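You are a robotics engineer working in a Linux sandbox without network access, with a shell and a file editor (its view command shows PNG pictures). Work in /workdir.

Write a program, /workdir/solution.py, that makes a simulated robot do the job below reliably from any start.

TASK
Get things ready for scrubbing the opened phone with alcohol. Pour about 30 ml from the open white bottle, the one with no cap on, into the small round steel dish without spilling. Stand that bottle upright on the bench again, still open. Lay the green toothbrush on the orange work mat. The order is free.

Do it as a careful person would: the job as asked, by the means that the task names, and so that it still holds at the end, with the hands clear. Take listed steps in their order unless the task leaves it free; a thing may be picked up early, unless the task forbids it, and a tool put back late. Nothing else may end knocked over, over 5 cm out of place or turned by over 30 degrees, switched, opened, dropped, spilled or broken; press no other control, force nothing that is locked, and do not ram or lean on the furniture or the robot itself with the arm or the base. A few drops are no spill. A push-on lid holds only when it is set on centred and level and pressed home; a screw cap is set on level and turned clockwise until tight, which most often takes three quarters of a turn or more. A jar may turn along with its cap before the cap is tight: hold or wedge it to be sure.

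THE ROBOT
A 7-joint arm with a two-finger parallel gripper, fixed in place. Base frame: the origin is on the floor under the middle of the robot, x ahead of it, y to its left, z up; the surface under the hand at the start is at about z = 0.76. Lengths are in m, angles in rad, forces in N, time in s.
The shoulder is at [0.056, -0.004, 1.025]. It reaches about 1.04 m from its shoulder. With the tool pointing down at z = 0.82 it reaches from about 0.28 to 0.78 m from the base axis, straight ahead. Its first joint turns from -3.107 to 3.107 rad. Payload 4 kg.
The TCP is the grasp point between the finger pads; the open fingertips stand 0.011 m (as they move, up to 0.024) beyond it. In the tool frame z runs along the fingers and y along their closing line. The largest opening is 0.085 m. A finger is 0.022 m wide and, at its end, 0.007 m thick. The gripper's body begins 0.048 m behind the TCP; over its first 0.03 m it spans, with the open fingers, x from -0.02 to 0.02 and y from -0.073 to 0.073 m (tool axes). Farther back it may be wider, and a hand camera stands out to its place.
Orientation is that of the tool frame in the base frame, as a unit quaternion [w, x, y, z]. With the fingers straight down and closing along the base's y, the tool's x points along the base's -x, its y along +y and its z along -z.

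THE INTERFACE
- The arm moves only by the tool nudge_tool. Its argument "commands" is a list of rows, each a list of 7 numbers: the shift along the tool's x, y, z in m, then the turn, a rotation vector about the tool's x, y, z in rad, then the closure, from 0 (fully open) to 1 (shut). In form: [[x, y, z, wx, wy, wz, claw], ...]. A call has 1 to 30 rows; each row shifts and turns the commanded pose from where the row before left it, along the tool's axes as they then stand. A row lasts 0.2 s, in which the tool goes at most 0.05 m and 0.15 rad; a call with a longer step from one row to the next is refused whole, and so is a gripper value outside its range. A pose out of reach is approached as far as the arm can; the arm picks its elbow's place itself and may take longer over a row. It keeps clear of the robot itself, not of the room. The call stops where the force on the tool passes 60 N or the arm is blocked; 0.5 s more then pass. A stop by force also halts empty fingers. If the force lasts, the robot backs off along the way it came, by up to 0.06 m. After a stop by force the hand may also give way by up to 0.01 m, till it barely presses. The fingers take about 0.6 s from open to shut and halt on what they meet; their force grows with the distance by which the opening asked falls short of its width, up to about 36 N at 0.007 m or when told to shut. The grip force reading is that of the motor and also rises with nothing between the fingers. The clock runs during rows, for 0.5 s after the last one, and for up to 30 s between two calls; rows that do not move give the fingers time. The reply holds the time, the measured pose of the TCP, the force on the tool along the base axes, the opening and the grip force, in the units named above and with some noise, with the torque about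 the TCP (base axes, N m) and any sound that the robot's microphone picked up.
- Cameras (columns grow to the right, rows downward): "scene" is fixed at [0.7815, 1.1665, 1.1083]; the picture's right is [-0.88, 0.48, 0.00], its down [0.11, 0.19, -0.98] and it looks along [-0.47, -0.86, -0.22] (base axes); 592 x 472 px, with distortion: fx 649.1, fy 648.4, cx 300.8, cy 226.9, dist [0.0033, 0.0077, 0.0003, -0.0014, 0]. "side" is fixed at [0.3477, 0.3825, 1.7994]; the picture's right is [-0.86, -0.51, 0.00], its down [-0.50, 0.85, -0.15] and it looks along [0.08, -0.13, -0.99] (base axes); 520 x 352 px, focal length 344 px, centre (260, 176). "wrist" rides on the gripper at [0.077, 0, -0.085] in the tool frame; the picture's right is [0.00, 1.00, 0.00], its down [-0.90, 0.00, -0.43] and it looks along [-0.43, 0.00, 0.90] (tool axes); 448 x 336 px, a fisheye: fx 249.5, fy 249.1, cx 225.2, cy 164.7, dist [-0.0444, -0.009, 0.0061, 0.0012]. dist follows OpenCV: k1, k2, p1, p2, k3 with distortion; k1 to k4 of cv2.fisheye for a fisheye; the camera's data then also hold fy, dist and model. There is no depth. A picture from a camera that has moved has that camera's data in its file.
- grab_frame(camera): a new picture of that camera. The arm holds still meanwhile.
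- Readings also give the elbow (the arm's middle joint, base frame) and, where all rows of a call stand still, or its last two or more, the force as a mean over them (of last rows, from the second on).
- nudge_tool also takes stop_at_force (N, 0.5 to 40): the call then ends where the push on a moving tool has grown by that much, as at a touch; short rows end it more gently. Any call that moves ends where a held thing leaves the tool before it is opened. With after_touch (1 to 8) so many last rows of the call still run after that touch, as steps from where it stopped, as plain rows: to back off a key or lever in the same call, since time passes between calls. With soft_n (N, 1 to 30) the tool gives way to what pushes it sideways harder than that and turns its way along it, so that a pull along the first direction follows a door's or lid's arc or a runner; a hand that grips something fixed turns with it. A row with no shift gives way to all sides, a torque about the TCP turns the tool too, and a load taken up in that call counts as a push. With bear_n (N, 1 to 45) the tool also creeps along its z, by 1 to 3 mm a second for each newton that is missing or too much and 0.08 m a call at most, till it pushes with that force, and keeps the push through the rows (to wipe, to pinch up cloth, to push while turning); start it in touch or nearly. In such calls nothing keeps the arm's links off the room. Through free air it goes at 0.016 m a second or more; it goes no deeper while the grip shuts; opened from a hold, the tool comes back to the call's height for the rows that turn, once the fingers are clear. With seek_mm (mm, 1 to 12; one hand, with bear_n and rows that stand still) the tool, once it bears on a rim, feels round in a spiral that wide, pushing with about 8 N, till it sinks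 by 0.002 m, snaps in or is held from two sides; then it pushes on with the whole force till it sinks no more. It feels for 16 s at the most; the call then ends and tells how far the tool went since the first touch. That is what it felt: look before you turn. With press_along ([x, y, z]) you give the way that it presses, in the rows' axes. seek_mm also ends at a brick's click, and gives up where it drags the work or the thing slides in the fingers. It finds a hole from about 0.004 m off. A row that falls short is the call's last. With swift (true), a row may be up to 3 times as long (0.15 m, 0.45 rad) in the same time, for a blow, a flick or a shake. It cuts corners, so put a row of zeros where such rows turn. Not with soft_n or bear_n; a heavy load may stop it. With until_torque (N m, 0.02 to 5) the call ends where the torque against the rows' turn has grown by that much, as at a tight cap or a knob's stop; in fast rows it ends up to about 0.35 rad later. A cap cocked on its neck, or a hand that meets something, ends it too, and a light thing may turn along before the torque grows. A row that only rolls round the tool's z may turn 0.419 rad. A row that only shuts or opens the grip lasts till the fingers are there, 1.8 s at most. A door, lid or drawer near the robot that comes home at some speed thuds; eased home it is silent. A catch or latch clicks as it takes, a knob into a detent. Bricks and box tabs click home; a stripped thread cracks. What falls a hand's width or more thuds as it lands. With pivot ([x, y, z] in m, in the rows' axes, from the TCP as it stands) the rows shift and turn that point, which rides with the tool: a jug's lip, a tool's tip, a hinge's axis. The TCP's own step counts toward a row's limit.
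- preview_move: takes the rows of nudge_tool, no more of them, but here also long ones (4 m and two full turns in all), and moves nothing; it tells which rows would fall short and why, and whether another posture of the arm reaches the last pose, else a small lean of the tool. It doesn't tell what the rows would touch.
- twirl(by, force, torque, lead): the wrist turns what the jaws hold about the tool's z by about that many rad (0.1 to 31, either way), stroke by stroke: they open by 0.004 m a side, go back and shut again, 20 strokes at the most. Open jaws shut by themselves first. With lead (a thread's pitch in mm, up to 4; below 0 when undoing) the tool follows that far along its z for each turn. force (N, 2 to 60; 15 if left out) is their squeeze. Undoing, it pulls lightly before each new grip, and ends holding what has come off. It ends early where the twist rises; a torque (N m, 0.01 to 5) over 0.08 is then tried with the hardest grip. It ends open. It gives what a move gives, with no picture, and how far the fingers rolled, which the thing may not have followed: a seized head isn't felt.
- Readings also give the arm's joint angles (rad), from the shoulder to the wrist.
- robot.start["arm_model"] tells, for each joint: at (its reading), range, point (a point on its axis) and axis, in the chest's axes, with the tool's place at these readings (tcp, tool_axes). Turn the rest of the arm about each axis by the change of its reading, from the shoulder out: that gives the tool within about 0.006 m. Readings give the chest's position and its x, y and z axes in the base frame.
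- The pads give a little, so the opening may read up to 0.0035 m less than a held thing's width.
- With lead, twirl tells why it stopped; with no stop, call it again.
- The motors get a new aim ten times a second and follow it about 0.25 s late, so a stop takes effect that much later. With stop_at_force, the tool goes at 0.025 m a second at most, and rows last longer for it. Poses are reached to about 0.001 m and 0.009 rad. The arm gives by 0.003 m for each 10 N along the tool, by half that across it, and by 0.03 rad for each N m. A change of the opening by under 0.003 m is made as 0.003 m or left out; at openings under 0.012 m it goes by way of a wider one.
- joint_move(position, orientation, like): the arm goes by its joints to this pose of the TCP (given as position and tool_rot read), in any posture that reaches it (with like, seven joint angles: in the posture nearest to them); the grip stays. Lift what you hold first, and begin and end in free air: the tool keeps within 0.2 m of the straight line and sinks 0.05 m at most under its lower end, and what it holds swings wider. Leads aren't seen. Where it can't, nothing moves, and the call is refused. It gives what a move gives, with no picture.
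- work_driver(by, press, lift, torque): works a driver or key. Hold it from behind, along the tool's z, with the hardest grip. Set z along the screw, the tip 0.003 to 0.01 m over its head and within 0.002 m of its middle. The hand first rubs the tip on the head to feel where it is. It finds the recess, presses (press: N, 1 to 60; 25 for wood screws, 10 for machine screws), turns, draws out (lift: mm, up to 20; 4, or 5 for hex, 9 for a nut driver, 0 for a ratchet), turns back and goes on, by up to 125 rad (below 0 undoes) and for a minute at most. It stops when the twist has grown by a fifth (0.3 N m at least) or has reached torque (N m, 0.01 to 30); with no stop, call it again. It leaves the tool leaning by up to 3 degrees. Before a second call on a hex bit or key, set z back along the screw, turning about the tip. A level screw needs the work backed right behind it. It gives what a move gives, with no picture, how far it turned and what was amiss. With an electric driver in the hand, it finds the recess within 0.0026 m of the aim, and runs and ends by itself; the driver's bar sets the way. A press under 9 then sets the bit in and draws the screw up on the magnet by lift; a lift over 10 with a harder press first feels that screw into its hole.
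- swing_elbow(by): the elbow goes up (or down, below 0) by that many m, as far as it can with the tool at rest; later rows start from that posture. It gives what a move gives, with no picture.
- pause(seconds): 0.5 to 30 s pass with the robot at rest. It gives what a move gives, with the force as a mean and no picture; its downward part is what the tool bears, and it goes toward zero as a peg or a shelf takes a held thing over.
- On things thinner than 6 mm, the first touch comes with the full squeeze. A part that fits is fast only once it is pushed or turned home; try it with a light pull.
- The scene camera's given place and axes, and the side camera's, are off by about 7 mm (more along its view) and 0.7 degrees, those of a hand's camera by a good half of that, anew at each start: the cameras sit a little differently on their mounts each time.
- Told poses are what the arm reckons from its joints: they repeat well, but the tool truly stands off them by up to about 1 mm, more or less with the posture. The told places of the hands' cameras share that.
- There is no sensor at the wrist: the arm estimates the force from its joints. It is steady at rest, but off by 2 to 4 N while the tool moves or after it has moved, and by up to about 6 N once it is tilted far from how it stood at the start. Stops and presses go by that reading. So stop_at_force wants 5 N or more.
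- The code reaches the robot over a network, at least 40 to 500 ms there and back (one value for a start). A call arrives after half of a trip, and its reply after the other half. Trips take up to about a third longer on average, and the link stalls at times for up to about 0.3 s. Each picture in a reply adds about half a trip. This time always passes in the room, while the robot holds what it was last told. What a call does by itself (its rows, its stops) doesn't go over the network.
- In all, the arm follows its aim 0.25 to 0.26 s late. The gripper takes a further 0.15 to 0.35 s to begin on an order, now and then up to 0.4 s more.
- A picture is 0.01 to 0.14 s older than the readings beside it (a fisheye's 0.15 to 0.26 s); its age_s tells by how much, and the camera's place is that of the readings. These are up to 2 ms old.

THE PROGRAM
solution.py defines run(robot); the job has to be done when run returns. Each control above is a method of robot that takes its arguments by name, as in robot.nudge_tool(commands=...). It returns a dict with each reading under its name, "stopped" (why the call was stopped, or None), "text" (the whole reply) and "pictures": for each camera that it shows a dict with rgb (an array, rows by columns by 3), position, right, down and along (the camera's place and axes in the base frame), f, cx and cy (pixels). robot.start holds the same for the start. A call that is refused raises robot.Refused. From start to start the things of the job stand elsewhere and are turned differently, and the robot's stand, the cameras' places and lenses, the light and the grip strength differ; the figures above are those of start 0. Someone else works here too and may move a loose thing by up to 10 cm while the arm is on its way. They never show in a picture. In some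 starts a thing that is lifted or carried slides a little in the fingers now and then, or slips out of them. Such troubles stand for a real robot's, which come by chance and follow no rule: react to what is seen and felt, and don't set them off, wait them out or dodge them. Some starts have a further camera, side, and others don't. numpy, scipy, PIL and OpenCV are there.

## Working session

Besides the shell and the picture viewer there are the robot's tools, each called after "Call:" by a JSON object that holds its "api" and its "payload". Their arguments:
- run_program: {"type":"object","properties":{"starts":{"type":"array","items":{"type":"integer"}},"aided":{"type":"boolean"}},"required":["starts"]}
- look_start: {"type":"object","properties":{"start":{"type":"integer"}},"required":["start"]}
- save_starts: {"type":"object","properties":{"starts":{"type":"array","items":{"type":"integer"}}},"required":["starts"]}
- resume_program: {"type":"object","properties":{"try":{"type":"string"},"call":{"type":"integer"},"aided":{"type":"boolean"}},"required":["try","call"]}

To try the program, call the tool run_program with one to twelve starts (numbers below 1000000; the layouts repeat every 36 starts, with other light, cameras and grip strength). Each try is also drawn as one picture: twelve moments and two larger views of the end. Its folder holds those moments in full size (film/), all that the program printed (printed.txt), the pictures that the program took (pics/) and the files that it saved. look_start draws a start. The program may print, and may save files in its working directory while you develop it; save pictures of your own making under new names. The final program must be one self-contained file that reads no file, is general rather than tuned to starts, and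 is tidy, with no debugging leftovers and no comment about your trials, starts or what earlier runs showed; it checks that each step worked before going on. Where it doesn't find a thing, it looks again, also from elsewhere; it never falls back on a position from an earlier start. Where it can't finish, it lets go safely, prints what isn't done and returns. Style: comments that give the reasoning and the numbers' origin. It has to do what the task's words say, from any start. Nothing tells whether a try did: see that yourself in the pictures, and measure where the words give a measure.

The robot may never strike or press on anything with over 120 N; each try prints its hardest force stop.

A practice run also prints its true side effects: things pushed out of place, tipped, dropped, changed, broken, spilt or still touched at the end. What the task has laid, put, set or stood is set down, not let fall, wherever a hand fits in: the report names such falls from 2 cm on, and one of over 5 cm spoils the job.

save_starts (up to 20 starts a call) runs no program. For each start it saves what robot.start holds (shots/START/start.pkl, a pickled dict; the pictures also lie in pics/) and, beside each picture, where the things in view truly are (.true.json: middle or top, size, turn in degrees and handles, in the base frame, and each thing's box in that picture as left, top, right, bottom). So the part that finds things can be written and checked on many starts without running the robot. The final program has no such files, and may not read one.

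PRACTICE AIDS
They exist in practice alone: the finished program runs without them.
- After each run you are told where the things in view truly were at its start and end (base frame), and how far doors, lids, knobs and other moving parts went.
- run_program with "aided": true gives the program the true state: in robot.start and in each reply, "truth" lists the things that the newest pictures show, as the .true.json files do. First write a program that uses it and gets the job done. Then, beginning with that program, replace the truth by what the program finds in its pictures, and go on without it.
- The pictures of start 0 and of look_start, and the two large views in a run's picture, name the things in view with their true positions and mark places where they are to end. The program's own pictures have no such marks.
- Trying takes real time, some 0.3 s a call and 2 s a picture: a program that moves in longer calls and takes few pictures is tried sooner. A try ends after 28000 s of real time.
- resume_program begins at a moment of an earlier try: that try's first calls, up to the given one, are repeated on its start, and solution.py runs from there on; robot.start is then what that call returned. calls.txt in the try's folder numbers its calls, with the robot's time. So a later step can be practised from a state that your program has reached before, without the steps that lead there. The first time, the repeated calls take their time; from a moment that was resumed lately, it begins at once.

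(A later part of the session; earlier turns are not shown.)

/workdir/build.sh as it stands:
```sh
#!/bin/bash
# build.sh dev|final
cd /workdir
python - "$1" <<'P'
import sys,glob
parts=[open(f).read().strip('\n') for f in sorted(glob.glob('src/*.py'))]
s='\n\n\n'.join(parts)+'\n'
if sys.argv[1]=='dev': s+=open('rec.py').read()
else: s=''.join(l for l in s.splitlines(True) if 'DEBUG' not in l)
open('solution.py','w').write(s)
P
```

View /workdir/v/a.png

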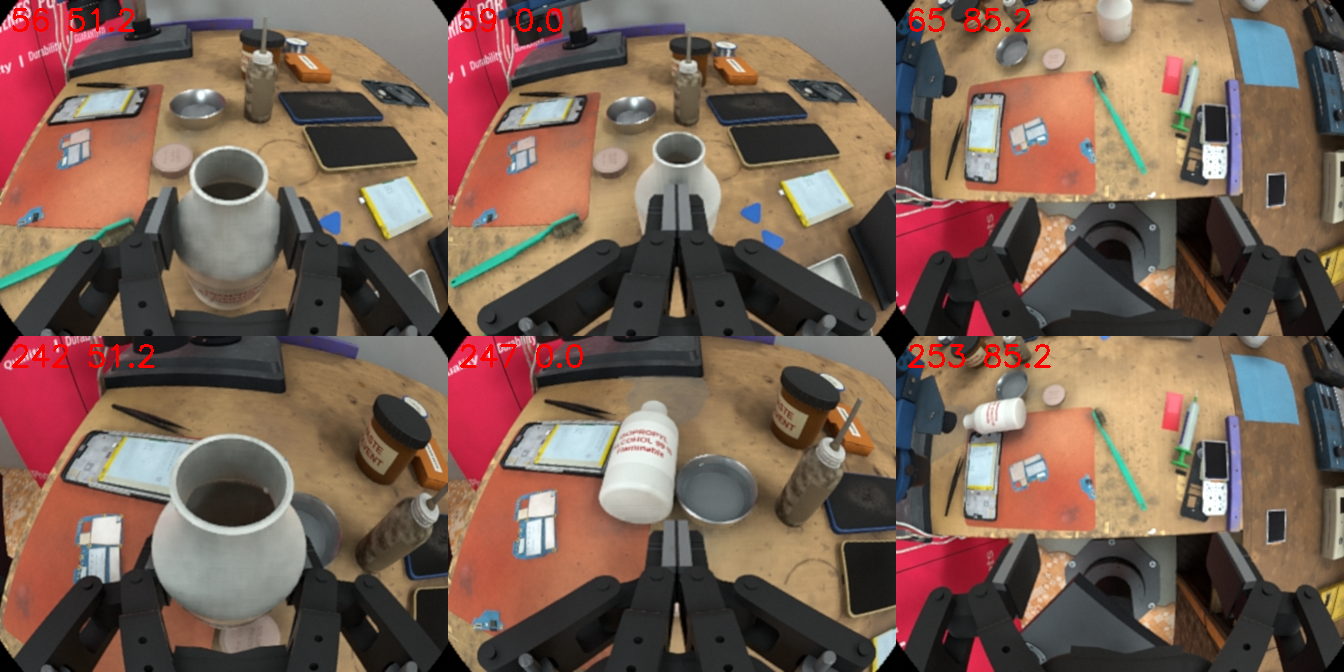

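```bash
cd /workdir && ./build.sh dev && wc -l solution.py src/*.py && cat src/00_head.py src/60_job.py
```

```text
  1429 solution.py
    54 src/00_head.py
   142 src/10_camera.py
   135 src/20_things.py
   174 src/22_round.py
    42 src/24_stereo.py
   182 src/30_arm.py
   130 src/40_room.py
   118 src/50_bottle.py
    49 src/55_brush.py
   367 src/60_job.py
  2822 total
"""Pour 30 ml from the open bottle into the steel dish, stand the bottle up again, and lay the toothbrush on the mat.

The hand camera first looks over the bench from several places. These views correct the camera's error on its mount,
locate the things, and map by stereo what stands in the way. The grasps and the pour are then chosen among many
headings for the room that they leave. The amount is measured: the camera looks down the bottle's neck at the liquid's
level before and after the pour, the tilt is worked out from the first reading, and a shortfall is topped up.
Each step is checked, and after a failure the bench is looked over anew.

Lengths are in m and, unless said otherwise, in the base frame. A pose is (place, matrix of the tool's axes).
"""
import itertools

import cv2
import numpy as np
from scipy import ndimage
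from scipy.optimize import least_squares
from scipy.spatial import cKDTree
from scipy.spatial.transform import Rotation as Rot

WANTED_ML = 30.0
UP = np.array([0.0, 0.0, 1.0])
BENCH_Z = 0.76

# The things' outer sizes.
MAT_SIZE, MAT_Z = (0.257, 0.207), BENCH_Z + 0.002
BOTTLE_HEIGHT, BOTTLE_RADIUS = 0.115, 0.027
DISH_RADIUS, DISH_HEIGHT = 0.0335, 0.023
BRUSH_LENGTH = 0.185
# The bottle's build, measured in close views; its wall is as thick as its rim is wide.
NECK_RADIUS, NECK_LENGTH, SHOULDER_HEIGHT, WALL = 0.0135, 0.015, 0.078, 0.0016
# The height at which the lying brush is widest, which is where the cameras see its outline.
BRUSH_OUTLINE = 0.007


class Trouble(Exception):
    """A step that can't be done or didn't work."""


def unit(v):
    return v / np.linalg.norm(v, axis=-1, keepdims=True)


def flat(v):
    return np.asarray(v) * [1.0, 1.0, 0.0]


def turn(rotvec):
    return Rot.from_rotvec(rotvec).as_matrix()


def vertex(three):
    """Offset of the peak of the parabola through three samples from the middle one."""
    bend = three[0] - 2 * three[1] + three[2]
    return float(np.clip(0.5 * (three[0] - three[2]) / bend, -1, 1)) if bend < 0 else 0.0
# ---------------------------------------------------------------- the job

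# Places to look from, in the bench's frame: right, ahead, z, and the fingers' heading and pitch in degrees. All are
# 0.17 m or more from the fixtures and above all else. Between them they see each spot within reach from two sides.
HOME = (0.17, -0.08, 1.05, 0, 65)
STATIONS = [(0.32, 0.02, 1.0, -15, 55), (0.22, 0.12, 1.0, 55, 50), (0.11, 0.02, 1.0, 15, 60)]
OTHER_STATIONS = [(0.36, 0.1, 1.0, 25, 50), (0.16, 0.08, 1.0, 5, 45), (0.14, -0.04, 1.0, 30, 50)]
TRIES = 5
# At this height the hand is 0.08 m over the tallest things on the bench.
FREE_Z = 0.978
# The push (N) that counts as a touch: twice what the force reading is off by in motion.
TOUCH = 8
# What passes for "about": a top-up of less than this would be too thin a stream and creep down the neck.
LEEWAY_ML = 5.0


class Job:
    def __init__(self, robot):
        self.arm = Arm(robot)
        self.bench = self.mat = self.room = self.views = self.tops = self.grid = None
        self.hold = self.first_ml = self.last_tilt = None
        self.poured = 0.0

    # ------------------------------------------------ finding the way about

    def get_bearings(self):
        """Find the mat, and with it the fixtures."""
        arm = self.arm
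        pics = arm.robot.start["pictures"]
        for _ in range(TRIES):
            # The side camera, where there is one, looks straight down and places the mat best.
            # The hand camera sharpens that, unless the microscope fills its view.
            self.bench = (find_mat([View(pics.get("side", pics["scene"])), View(pics["wrist"])])
                          or find_mat([View(pics["scene"])]))
            if self.bench is not None:
                self.room = Room(self.bench, np.zeros((0, 3)))
                return
            # From higher up the hand camera sees more, and the hand hides less.
            arm.move(raised(arm.pose, 0.03), step=0.01, stop_at_force=TOUCH)
            pics = {camera: arm.picture(camera) for camera in pics}
        raise Trouble("the orange mat isn't to be seen")

    def get_clear(self):
        """Take the hand away from the fixtures, among which it may start, feeling for anything unforeseen."""
        arm, barred = self.arm, []
        if self.bench.local(arm.pose[0])[0] > FREE_RIGHT:
            return
        # Nearly shut, the hand is 0.04 m slimmer; but its fingertips then stand out 0.013 m more. So it shuts
        # where the fingers have that much room, or clearly gain some by it.
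        slim, wide = (min(hand_gaps(self.bench, *arm.pose, opening)[:4]) for opening in (0.02, OPEN))
        opening = 0.02 if slim > min(0.015, wide + 0.008) else OPEN
        arm.grip(opening)
        for _ in range(2 * TRIES):
            start = arm.pose
            way = way_out(arm.chain, self.bench, start, opening, barred)
            DEBUG('way', opening, len(way), self.bench.local(start[0]))
            if not arm.run_rows(way, stop_at_force=TOUCH) or self.swing_gap(self.station(*HOME)[1]) > 0.025:
                return
            DEBUG('barred', arm.reading['text'])
            # It touched something or met a limit: go back a step, and keep away from where it was heading.
            reached = np.linalg.norm(stack(way)[0] - arm.pose[0], axis=1).argmin()
            back = [start, *way][reached]
            barred.append(way[reached][0] + 0.5 * (way[reached][0] - back[0]))
            arm.run_rows([back])
        raise Trouble("the hand is hemmed in")

    def station(self, right, ahead, z, heading, pitch):
        """A place to look from, as its pose and the arm's posture there."""
        axes = hand_axes(self.bench.heading + np.radians(heading), np.radians(pitch))
        pose = self.bench.place(right, ahead, z), axes
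        return pose, self.arm.chain.posture(*stack([pose]), 0.0)[0][0]

    def swing_gap(self, *postures):
        """The least gap that the arm would leave in going through those postures by its joints, up to 0.03 m."""
        q = np.concatenate([np.linspace(a, b, 12) for a, b in itertools.pairwise([self.arm.joints, *postures])])
        return min(0.03, clearance(self.arm.chain, self.room, q, hand_spheres(OPEN)).min())

    def travel(self, pose, posture):
        """By the joints to a pose: directly, or by way of home where that leaves more room."""
        home = self.station(*HOME)
        DEBUG('travel', self.swing_gap(home[1], posture), self.swing_gap(posture))
        if self.swing_gap(home[1], posture) > self.swing_gap(posture) + 0.002:
            self.arm.swing(*home)
        self.arm.swing(pose, posture)

    def survey(self, stations):
        """Look over the bench. From each station there are three views 35 mm apart, for the stereo."""
        arm = self.arm
        arm.grip(OPEN)
        self.travel(*self.station(*HOME))
        groups = [[arm.picture("wrist")]]
        for station in stations:
            (place, axes), posture = self.station(*station)
            self.travel((place, axes), posture)
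            groups.append([arm.picture("wrist")])
            for side in (axes[:, 1], axes[:, 0]):
                arm.move((place + 0.035 * side, axes))
                groups[-1].append(arm.picture("wrist"))
        pics = [group[0] for group in groups]
        first = self.views is None
        if first:
            # The grid covers the part of the bench that the views share, at about their resolution.
            shared = Grid(self.bench.place(0.18, 0.13, 0), (0.62, 0.56), 0.00125, self.bench.right)
            arm.mount, misfit = calibrate(pics, shared)
            DEBUG('misfit', misfit)
            # A good fit leaves about 1 mm.
            if misfit > 0.002:
                raise Trouble("the hand camera's views don't agree")
        views = [View(pic, arm.mount) for pic in pics]
        self.mat = find_mat(views)
        if self.mat is None:
            raise Trouble("the orange mat isn't to be seen")
        if first:
            self.bench = self.mat
        self.views = views
        # Things are sought on all of the bench that the arm can reach.
        self.grid = Grid(self.bench.place(0.17, 0.12, 0), (0.76, 0.66), 0.002, self.bench.right)
        triplets = [[View(pic, arm.mount) for pic in group] for group in groups[1:]]
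        points = np.concatenate([raised_points(view, others) for view, *others in triplets])
        # The fixtures overhang the bench, so their own points mustn't become columns.
        self.tops = tops_of(points[fixture_distance(self.bench, points) > 0.035])
        self.room = Room(self.bench, self.tops)

    def attempt(self, step):
        """Run a step till it works; after each failure look over the bench anew, from other places in turn."""
        for count in range(TRIES):
            try:
                if count or self.views is None:
                    self.survey(OTHER_STATIONS if count in (2, 4) else STATIONS)
                step()
                return True
            except Trouble as trouble:
                print(f"Looking again: {trouble}.")
        return False

    # ------------------------------------------------ the pour

    def pour(self):
        arm = self.arm
        bottle, dish = find_bottle(self.views, self.grid), find_dish(self.views, self.grid)
        if bottle is None or dish is None:
            raise Trouble(f"the {'open bottle' if bottle is None else 'dish'} isn't to be seen")
        # The stereo draws things up to 0.01 m too wide. The dish's place is known to 3 mm and needs less
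        # margin than the stereo's findings, so its rim is entered 0.01 m low.
        others = self.tops[(np.linalg.norm(flat(self.tops - bottle), axis=1) > BOTTLE_RADIUS + 0.015)
                           & (np.linalg.norm(flat(self.tops - dish), axis=1) > DISH_RADIUS + 0.012)]
        room = Room(self.bench, np.concatenate([others, dish - 0.01 * UP + DISH_RADIUS * spokes(UP, 24)]))
        plans = [plan_pour(arm.chain, room, bottle, dish, hold) for hold in HOLDS]
        # The flatter hold is only taken where room is short and it gives more.
        tight = plans[0][0] < min(0.012, plans[1][0] - 0.002)
        (score, (heading, way), posture), hold = plans[int(tight)], HOLDS[int(tight)]
        DEBUG('plan', score, np.degrees([heading - self.bench.heading, way[0] - self.bench.heading, hold.pitch]), way[1], posture)
        if score < LEAST_SCORE:
            raise Trouble("there is no room to pour")
        arm.grip(BOTTLE_OPENING)
        self.travel(way_in(bottle, heading)[0], posture)
        # The bottle is looked at again at each stage, since it may have been moved meanwhile.
        bottle = self.standing_mouth(arm.look(), bottle)
        try:
            arm.move(way_in(bottle, heading)[1], step=0.02)
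            bottle = self.standing_mouth(arm.look(), bottle)
            for _ in range(TRIES):
                bottle = self.gauge(bottle, heading)
                if self.poured > WANTED_ML - LEEWAY_ML:
                    return
                bottle = self.pour_once(bottle, heading, dish, hold, way)
            raise Trouble("the dish still hasn't got enough")
        finally:
            arm.grip(BOTTLE_OPENING)
            place, axes = arm.pose
            back = place - 0.07 * axes[:, 2], axes
            arm.run_rows(arm.way([back, raised(back, max(0, FREE_Z - back[0][2]))], 0.02))

    def standing_mouth(self, view, guess):
        found = fit_mouth(view, flat(guess) + (BENCH_Z + BOTTLE_HEIGHT) * UP, UP, 0.008, 0.004)
        if found is None:
            raise Trouble("the bottle isn't standing where it was")
        return found[0]

    def gauge(self, bottle, heading):
        """Look into the standing bottle and bring `poured` up to date. Returns the bottle's place."""
        amounts = []
        for height in PEEK_HEIGHTS:
            self.arm.move(peek_pose(bottle, heading, height), step=0.012)
            view = self.arm.look()
            bottle = self.standing_mouth(view, bottle)
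            level = liquid_level(view, bottle)
            DEBUG('level', bottle[2], level and millilitres(level))
            if level is None:
                continue
            # A glint could pass for the liquid's edge, but not at the same level from two heights.
            alike = [ml for ml in amounts if abs(ml - millilitres(level)) < 2.5]
            amounts.append(millilitres(level))
            if alike:
                now = (alike[0] + amounts[-1]) / 2
                if self.last_tilt is None:
                    self.first_ml = now
                self.poured = self.first_ml - now
                return bottle
        raise Trouble("the liquid's level isn't to be seen")

    def holds_bottle(self):
        """Whether the fingers are on the bottle's straight wall."""
        return abs(self.arm.gap - 2 * BOTTLE_RADIUS) < 0.006

    def see_hold(self, view):
        """Bring `hold` up to date with how the bottle sits in the fingers. Returns whether that could be seen."""
        (place, axes), hold = self.arm.pose, self.hold
        # A bottle slides down, not up: the search covers 8 mm above to 32 mm below its last place.
        guess = place + axes @ (hold.mouth - 0.012 * hold.up)
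        found = self.holds_bottle() and fit_mouth(view, guess, axes @ hold.up, 0.01, 0.02, axes[:, 1])
        if found:
            self.hold = Hold(hold.pitch + found[1], mouth=axes.T @ (found[0] - place))
        DEBUG('held', bool(found), 1000 * self.hold.mouth, round(np.degrees(self.hold.pitch), 1), self.arm.gap)
        return bool(found)

    def sits_as_planned(self, view, planned):
        """The poses follow a small slide. One of over 9 mm or 6 degrees would use up the plan's room."""
        return (self.see_hold(view) and np.linalg.norm(self.hold.mouth - planned.mouth) < 0.009
                and abs(self.hold.pitch - planned.pitch) < np.radians(6))

    def pour_once(self, bottle, heading, dish, hold, way):
        """Take the bottle, pour, and stand it on the bench again. Returns its place."""
        arm = self.arm
        top = pour_angle(self.first_ml - WANTED_ML)
        if self.last_tilt is not None:
            # A top-up goes beyond the last tilt by as much as that fell short.
            top += self.last_tilt - pour_angle(self.first_ml - self.poured)
        # 20 degrees short of the top nothing flows yet, and the dish is in view beside the bottle.
        route = Route(bottle, heading, dish, way, hold, np.radians(top - 20))
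        arm.move(grasp_pose(bottle, heading, hold), step=0.012)
        arm.grip(0)
        self.hold = hold
        if not self.sits_as_planned(arm.look(), hold):
            raise Trouble("the fingers didn't close on the bottle as they should")
        try:
            for stage in range(route.legs + len(route.tilts)):
                arm.move(route.poses(self.hold)[stage], step=0.015)
                view = arm.look()
                if not self.sits_as_planned(view, hold):
                    print("The bottle has slid in the fingers; it is set down and taken anew.")
                    break
            else:
                self.tip(fit_dish(view, dish), way, top)
        finally:
            bottle = self.put_back(route, stage)
        return bottle

    def tip(self, dish, way, top):
        if dish is None:
            raise Trouble("the dish isn't where it was")
        self.last_tilt = top
        DEBUG('top', top)
        # A slow start or end lets the liquid creep down the neck and drip beside the dish. So the last 20
        # degrees take a second each way, and 2.4 s at the top let the flow die down.
        tilts = np.radians(top - np.array([20, 20, 16, 12, 8, 4] + [0] * 13 + [4.5, 9, 13.5, 18]))
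        self.arm.run_rows([pour_pose(dish, self.hold, way, tilt) for tilt in tilts])

    def put_back(self, route, stage):
        """Carry the bottle back from that stage of the route, stand it where it was and let go. Returns its place."""
        arm, bottle = self.arm, route.bottle
        # Once it has slid through to its shoulder it can't be carried, and is only brought upright.
        while stage > (0 if self.holds_bottle() else route.legs):
            # Taking up this stage's pose anew lifts the foot clear, should it have sunk.
            poses = route.poses(self.hold)
            arm.run_rows(arm.way([poses[stage], poses[stage - 1]], 0.015))
            self.see_hold(arm.look())
            stage -= 1
        if not self.holds_bottle():
            raise Trouble("the bottle has slipped out of the grip")
        if not self.set_down(bottle, route.heading):
            # Something has been put in its place. The way by which the hand came is free.
            bottle = bottle - 0.08 * hand_axes(route.heading, 0)[:, 2]
            arm.run_rows(arm.way([raised(grasp_pose(place, route.heading, self.hold), CARRY_HEIGHT)
                                  for place in (route.bottle, bottle)], 0.01))
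            self.set_down(bottle, route.heading)
        arm.grip(BOTTLE_OPENING)
        return bottle

    def set_down(self, bottle, heading):
        """Lower the bottle by touch. Returns False if it is then seen to rest on something over 6 mm high."""
        arm = self.arm
        # The aim is 5 mm too low: 3 mm for the arm's give under such a push, and 2 mm for the measured hold.
        arm.run_rows(arm.way([raised(grasp_pose(bottle, heading, self.hold), -0.005)], 0.0015), stop_at_force=TOUCH)
        DEBUG('down', bool(arm.reading['stopped']), 1000 * (arm.pose[0] - grasp_pose(bottle, heading, self.hold)[0]), arm.reading['contact_force'])
        return not self.see_hold(arm.look()) or arm.pose[0][2] < grasp_pose(bottle, heading, self.hold)[0][2] + 0.006

    # ------------------------------------------------ the brush

    def lay_brush(self):
        arm = self.arm
        brush = find_brush(self.views, self.grid)
        if brush is None:
            raise Trouble("the toothbrush isn't to be seen")
        if lies_on_mat(self.views, self.mat, *brush):
            return
        strip = free_strip(self.views, self.mat)
        # The brush's own stereo points reach up to 0.025 m.
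        room = Room(self.bench, self.tops[self.tops[:, 2] > BENCH_Z + 0.03])
        score, grip, posture = plan_brush(arm.chain, room, self.views, self.mat, brush, strip)
        DEBUG('brush', score, grip, posture)
        if score < LEAST_SCORE:
            raise Trouble("there is no room to take the toothbrush")
        arm.grip(OPEN)
        self.travel(raised(brush_poses(self.mat, brush, strip, grip)[0], HOVER), posture)
        middle, along = self.brush_below(arm.look(), brush[0])
        along = along * np.sign(along @ brush[1])
        # The plan holds for small corrections only.
        if np.linalg.norm(middle - brush[0]) > 0.012 or along @ brush[1] < np.cos(0.15):
            raise Trouble("the toothbrush has been moved")
        take, leave = brush_poses(self.mat, (middle, along), strip, grip)
        try:
            arm.move(raised(take, 0.03), step=0.02)
            view = arm.look()
            handle = take[0] + (BRUSH_OUTLINE - TIP_REACH) * UP + np.outer(np.linspace(-0.015, 0.03, 10), take[1][:, 0])
            if view.sample(handle, is_green(view.rgb).astype(np.float32))[0].mean() < 0.6:
                raise Trouble("the toothbrush isn't between the fingers")
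            arm.grip(BRUSH_OPENING)
            arm.move(take, step=0.004, stop_at_force=TOUCH)
            arm.grip(0)
            for pose in (raised(take, BRUSH_LIFT), raised(leave, BRUSH_LIFT)):
                self.check_brush_held()
                arm.move(pose, step=0.01)
                DEBUG('gap', arm.gap)
            self.check_brush_held()
            # If the brush has slid down in the fingers, it touches early and is let go there.
            arm.run_rows(arm.way([leave], 0.004), stop_at_force=TOUCH)
            DEBUG('laid', arm.reading['stopped'], arm.pose[0] - leave[0])
        finally:
            arm.grip(BRUSH_OPENING)
            arm.run_rows(arm.way([raised(arm.pose, take[0][2] + HOVER - arm.pose[0][2])], 0.02))
            arm.grip(OPEN)
        view = arm.look()
        if not lies_on_mat([view], self.mat, *self.brush_below(view, strip[0])):
            raise Trouble("the toothbrush isn't fully on the mat")

    def check_brush_held(self):
        # The handle is 0.011 m wide in the fingers; empty, they close to under 0.002 m.
        if not 0.003 < self.arm.gap < 0.022:
            raise Trouble("the toothbrush isn't in the fingers")

    @staticmethod
    def brush_below(view, place):
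        brush = find_brush([view], Grid(place, (0.3, 0.3), 0.0015))
        if brush is None:
            raise Trouble("the toothbrush isn't under the hand")
        return brush


def run(robot):
    job = Job(robot)
    try:
        job.get_bearings()
        job.get_clear()
    except Trouble as trouble:
        print(f"Not done: the pour and the toothbrush, since {trouble}.")
        return
    if not job.attempt(job.pour):
        print(f"Not done: the pour ({job.poured:.0f} ml measured so far).")
    elif job.poured > WANTED_ML + LEEWAY_ML:
        print(f"Not done as asked: {job.poured:.0f} ml went into the dish. The bottle stands on the bench again.")
    else:
        print(f"Poured {job.poured:.0f} ml into the dish; the bottle stands on the bench again.")
    if job.attempt(job.lay_brush):
        print("The toothbrush lies on the mat.")
    else:
        print("Not done: the toothbrush isn't on the mat.")
```

```bash
cd /workdir && cat src/50_bottle.py
```

```text
# ---------------------------------------------------------------- poses with the bottle

# With the tool pitched so and at these heights on the bottle's axis, the hand camera's line of sight runs down
# the neck to the far wall, over the levels of a bottle that is a third to two thirds full.
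PEEK_PITCH, PEEK_HEIGHTS = np.radians(35), (0.068, 0.08, 0.06)
# 9 mm to spare on each side of the bottle, and slimmer between its neighbours than fully open.
BOTTLE_OPENING = 0.072
# The bottle's foot passes over the tin (0.013 m) and the dish's rim. Should it slide down to the bench from
# there, part of each pad is still on its straight wall.
CARRY_HEIGHT = 0.026
# The longest way between two looks at the held bottle. With its foot dragging for that far it leans by 26
# degrees at the most, and rights itself from up to 40.
LEG = 0.04
# With flat fingers the tipped bottle lies on the lower pad, so its weight hardly pulls it out of the grip.
# At this pitch the lower knuckle still stays 0.02 m over the bench.
POUR_PITCH = np.radians(20)


class Hold:
    """How the bottle sits in a side grip: upright when the fingers are at `pitch`. `up` and `mouth` are its axis
    and the centre of its rim in the tool frame; the latter is given, or follows from the TCP's height on it."""

    def __init__(self, pitch, height=None, mouth=None):
        self.pitch = pitch
        self.up = np.array([np.cos(pitch), 0, -np.sin(pitch)])
        self.mouth = (BOTTLE_HEIGHT - height) * self.up if mouth is None else mouth
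        self.spheres = np.array([(*(self.mouth + (h - BOTTLE_HEIGHT) * self.up), r)
                                 for h, r in ((0.024, 0.029), (0.047, 0.029), (0.07, 0.029), (0.104, 0.017))])


# The first keeps the hand 0.03 m over the bench and its clutter. The flatter one, with 0.017 m, takes less
# room when pouring beside the microscope.
HOLDS = (Hold(np.radians(30), 0.048), Hold(np.radians(20), 0.056))


def peek_pose(bottle, heading, height=PEEK_HEIGHTS[0]):
    return flat(bottle) + (BENCH_Z + height) * UP, hand_axes(heading, PEEK_PITCH)


def way_in(bottle, heading):
    """The poses before the peek: one high enough to come to by the joints, and one with the fingertips
    0.02 m short of the bottle."""
    place, axes = peek_pose(bottle, heading)
    near = place - 0.07 * axes[:, 2], axes
    return [raised(near, 0.11), near]


def grasp_pose(bottle, heading, hold):
    axes = hand_axes(heading, hold.pitch)
    return flat(bottle) + (BENCH_Z + BOTTLE_HEIGHT) * UP - axes @ hold.mouth, axes


def pour_pose(dish, hold, way, tilt):
    """The pose that tilts the bottle by `tilt` toward the dish. The tilt comes from a roll about the fingers, so
    that the arm barely moves; `way` is the fingers' heading and the side to roll to (1 is right)."""
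    heading, side = way
    pitch = hold.pitch + (POUR_PITCH - hold.pitch) * min(1, tilt / np.radians(60))
    # The bottle's axis is hold.up; its upward part after pitch and roll has to be cos(tilt).
    cos_roll = (np.cos(tilt) - np.sin(hold.pitch) * np.sin(pitch)) / (np.cos(hold.pitch) * np.cos(pitch))
    axes = hand_axes(heading, pitch) @ turn([0, 0, side * np.arccos(np.clip(cos_roll, -1, 1))])
    toward = unit(flat(axes @ hold.up)) if tilt > 0.01 else side * axes[:, 1]
    # The lip starts beside the dish and is over it from 26 degrees on. It ends 5 mm short of the centre, as
    # the stream arcs forward, and 30 mm over the rim, which the bottle's belly then clears by 16 mm.
    short = 0.005 + 0.05 * (1 - np.sin(tilt))
    # The foot's low edge rises by 0.01 m meanwhile, for the lower knuckle's sake.
    height = CARRY_HEIGHT + BOTTLE_HEIGHT * np.cos(tilt) + (BOTTLE_RADIUS - NECK_RADIUS + 0.01) * np.sin(tilt)
    lip = flat(dish) - short * toward + (BENCH_Z + max(height, DISH_HEIGHT + 0.03)) * UP
    return lip - NECK_RADIUS * (toward * np.cos(tilt) - UP * np.sin(tilt)) - axes @ hold.mouth, axes


class Route:
    """The bottle's way from just over its place to the tilt `ready` over the dish, in stages. Up to stage
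    `legs` it is upright."""

    def __init__(self, bottle, heading, dish, way, hold, ready):
        self.bottle, self.heading, self.dish, self.way = bottle, heading, dish, way
        self.legs = int(np.linalg.norm(flat(pour_pose(dish, hold, way, 0)[0] - bottle)) / LEG) + 1
        # Between tilts under 26 degrees apart, a straight way stays within 2 mm of the arc.
        self.tilts = np.linspace(0, ready, 4)

    def poses(self, hold):
        """The hand's pose at each stage, with the bottle sitting so."""
        start = raised(grasp_pose(self.bottle, self.heading, hold), CARRY_HEIGHT)
        upright, *tilted = (pour_pose(self.dish, hold, self.way, tilt) for tilt in self.tilts)
        return [start, *between(start, upright, self.legs), *tilted]


def plan_pour(chain, room, bottle, dish, hold):
    """(score, (heading of the grasp, way of the pour), posture to begin in). Grasps and pours are ranked
    apart first, and the best of each are then tried together with the carry between them."""
    def fetch(heading):
        high, near = way_in(bottle, heading)
        grasp = grasp_pose(bottle, heading, hold)
        return [high, *between(high, near, 2), *between(near, peek_pose(bottle, heading), 2),
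                grasp, raised(grasp, CARRY_HEIGHT)]

    def tip(way):
        return [pour_pose(dish, hold, way, tilt) for tilt in np.radians([0, 16, 32, 48, 64, 79, 94])]

    empty, holding = hand_spheres(BOTTLE_OPENING), np.r_[hand_spheres(2 * BOTTLE_RADIUS), hold.spheres]
    fetching, carrying, tipping = [empty] * 6 + [holding], [holding] * 7, [holding] * 7
    headings = list(room.bench.heading + np.radians(np.arange(-60, 136, 5)))
    ways = list(itertools.product(headings, (-1, 1)))
    fetches = {heading: fetch(heading) for _, heading, _ in rank(chain, room, headings, fetch, fetching)[:16]}
    tips = {way: tip(way) for _, way, _ in rank(chain, room, ways, tip, tipping)[:16]}

    def whole(choice):
        before, after = fetches[choice[0]], tips[choice[1]]
        return before + between(before[-1], after[0], len(carrying) + 1)[:-1] + after

    return rank(chain, room, list(itertools.product(fetches, tips)), whole, fetching + carrying + tipping)[0]


def pour_angle(keep):
    """The tilt (degrees) at which the pour leaves `keep` ml in the bottle. The liquid's surface, 0.05 m wide and
    0.105 m long, swings about the lip, which makes 4.87 ml a degree. The 65.5 ml that the shoulder holds back
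    at 89 degrees are gauged by the level."""
    return np.clip(89 - (keep - 65.5) / 4.87, 78, 98)
```

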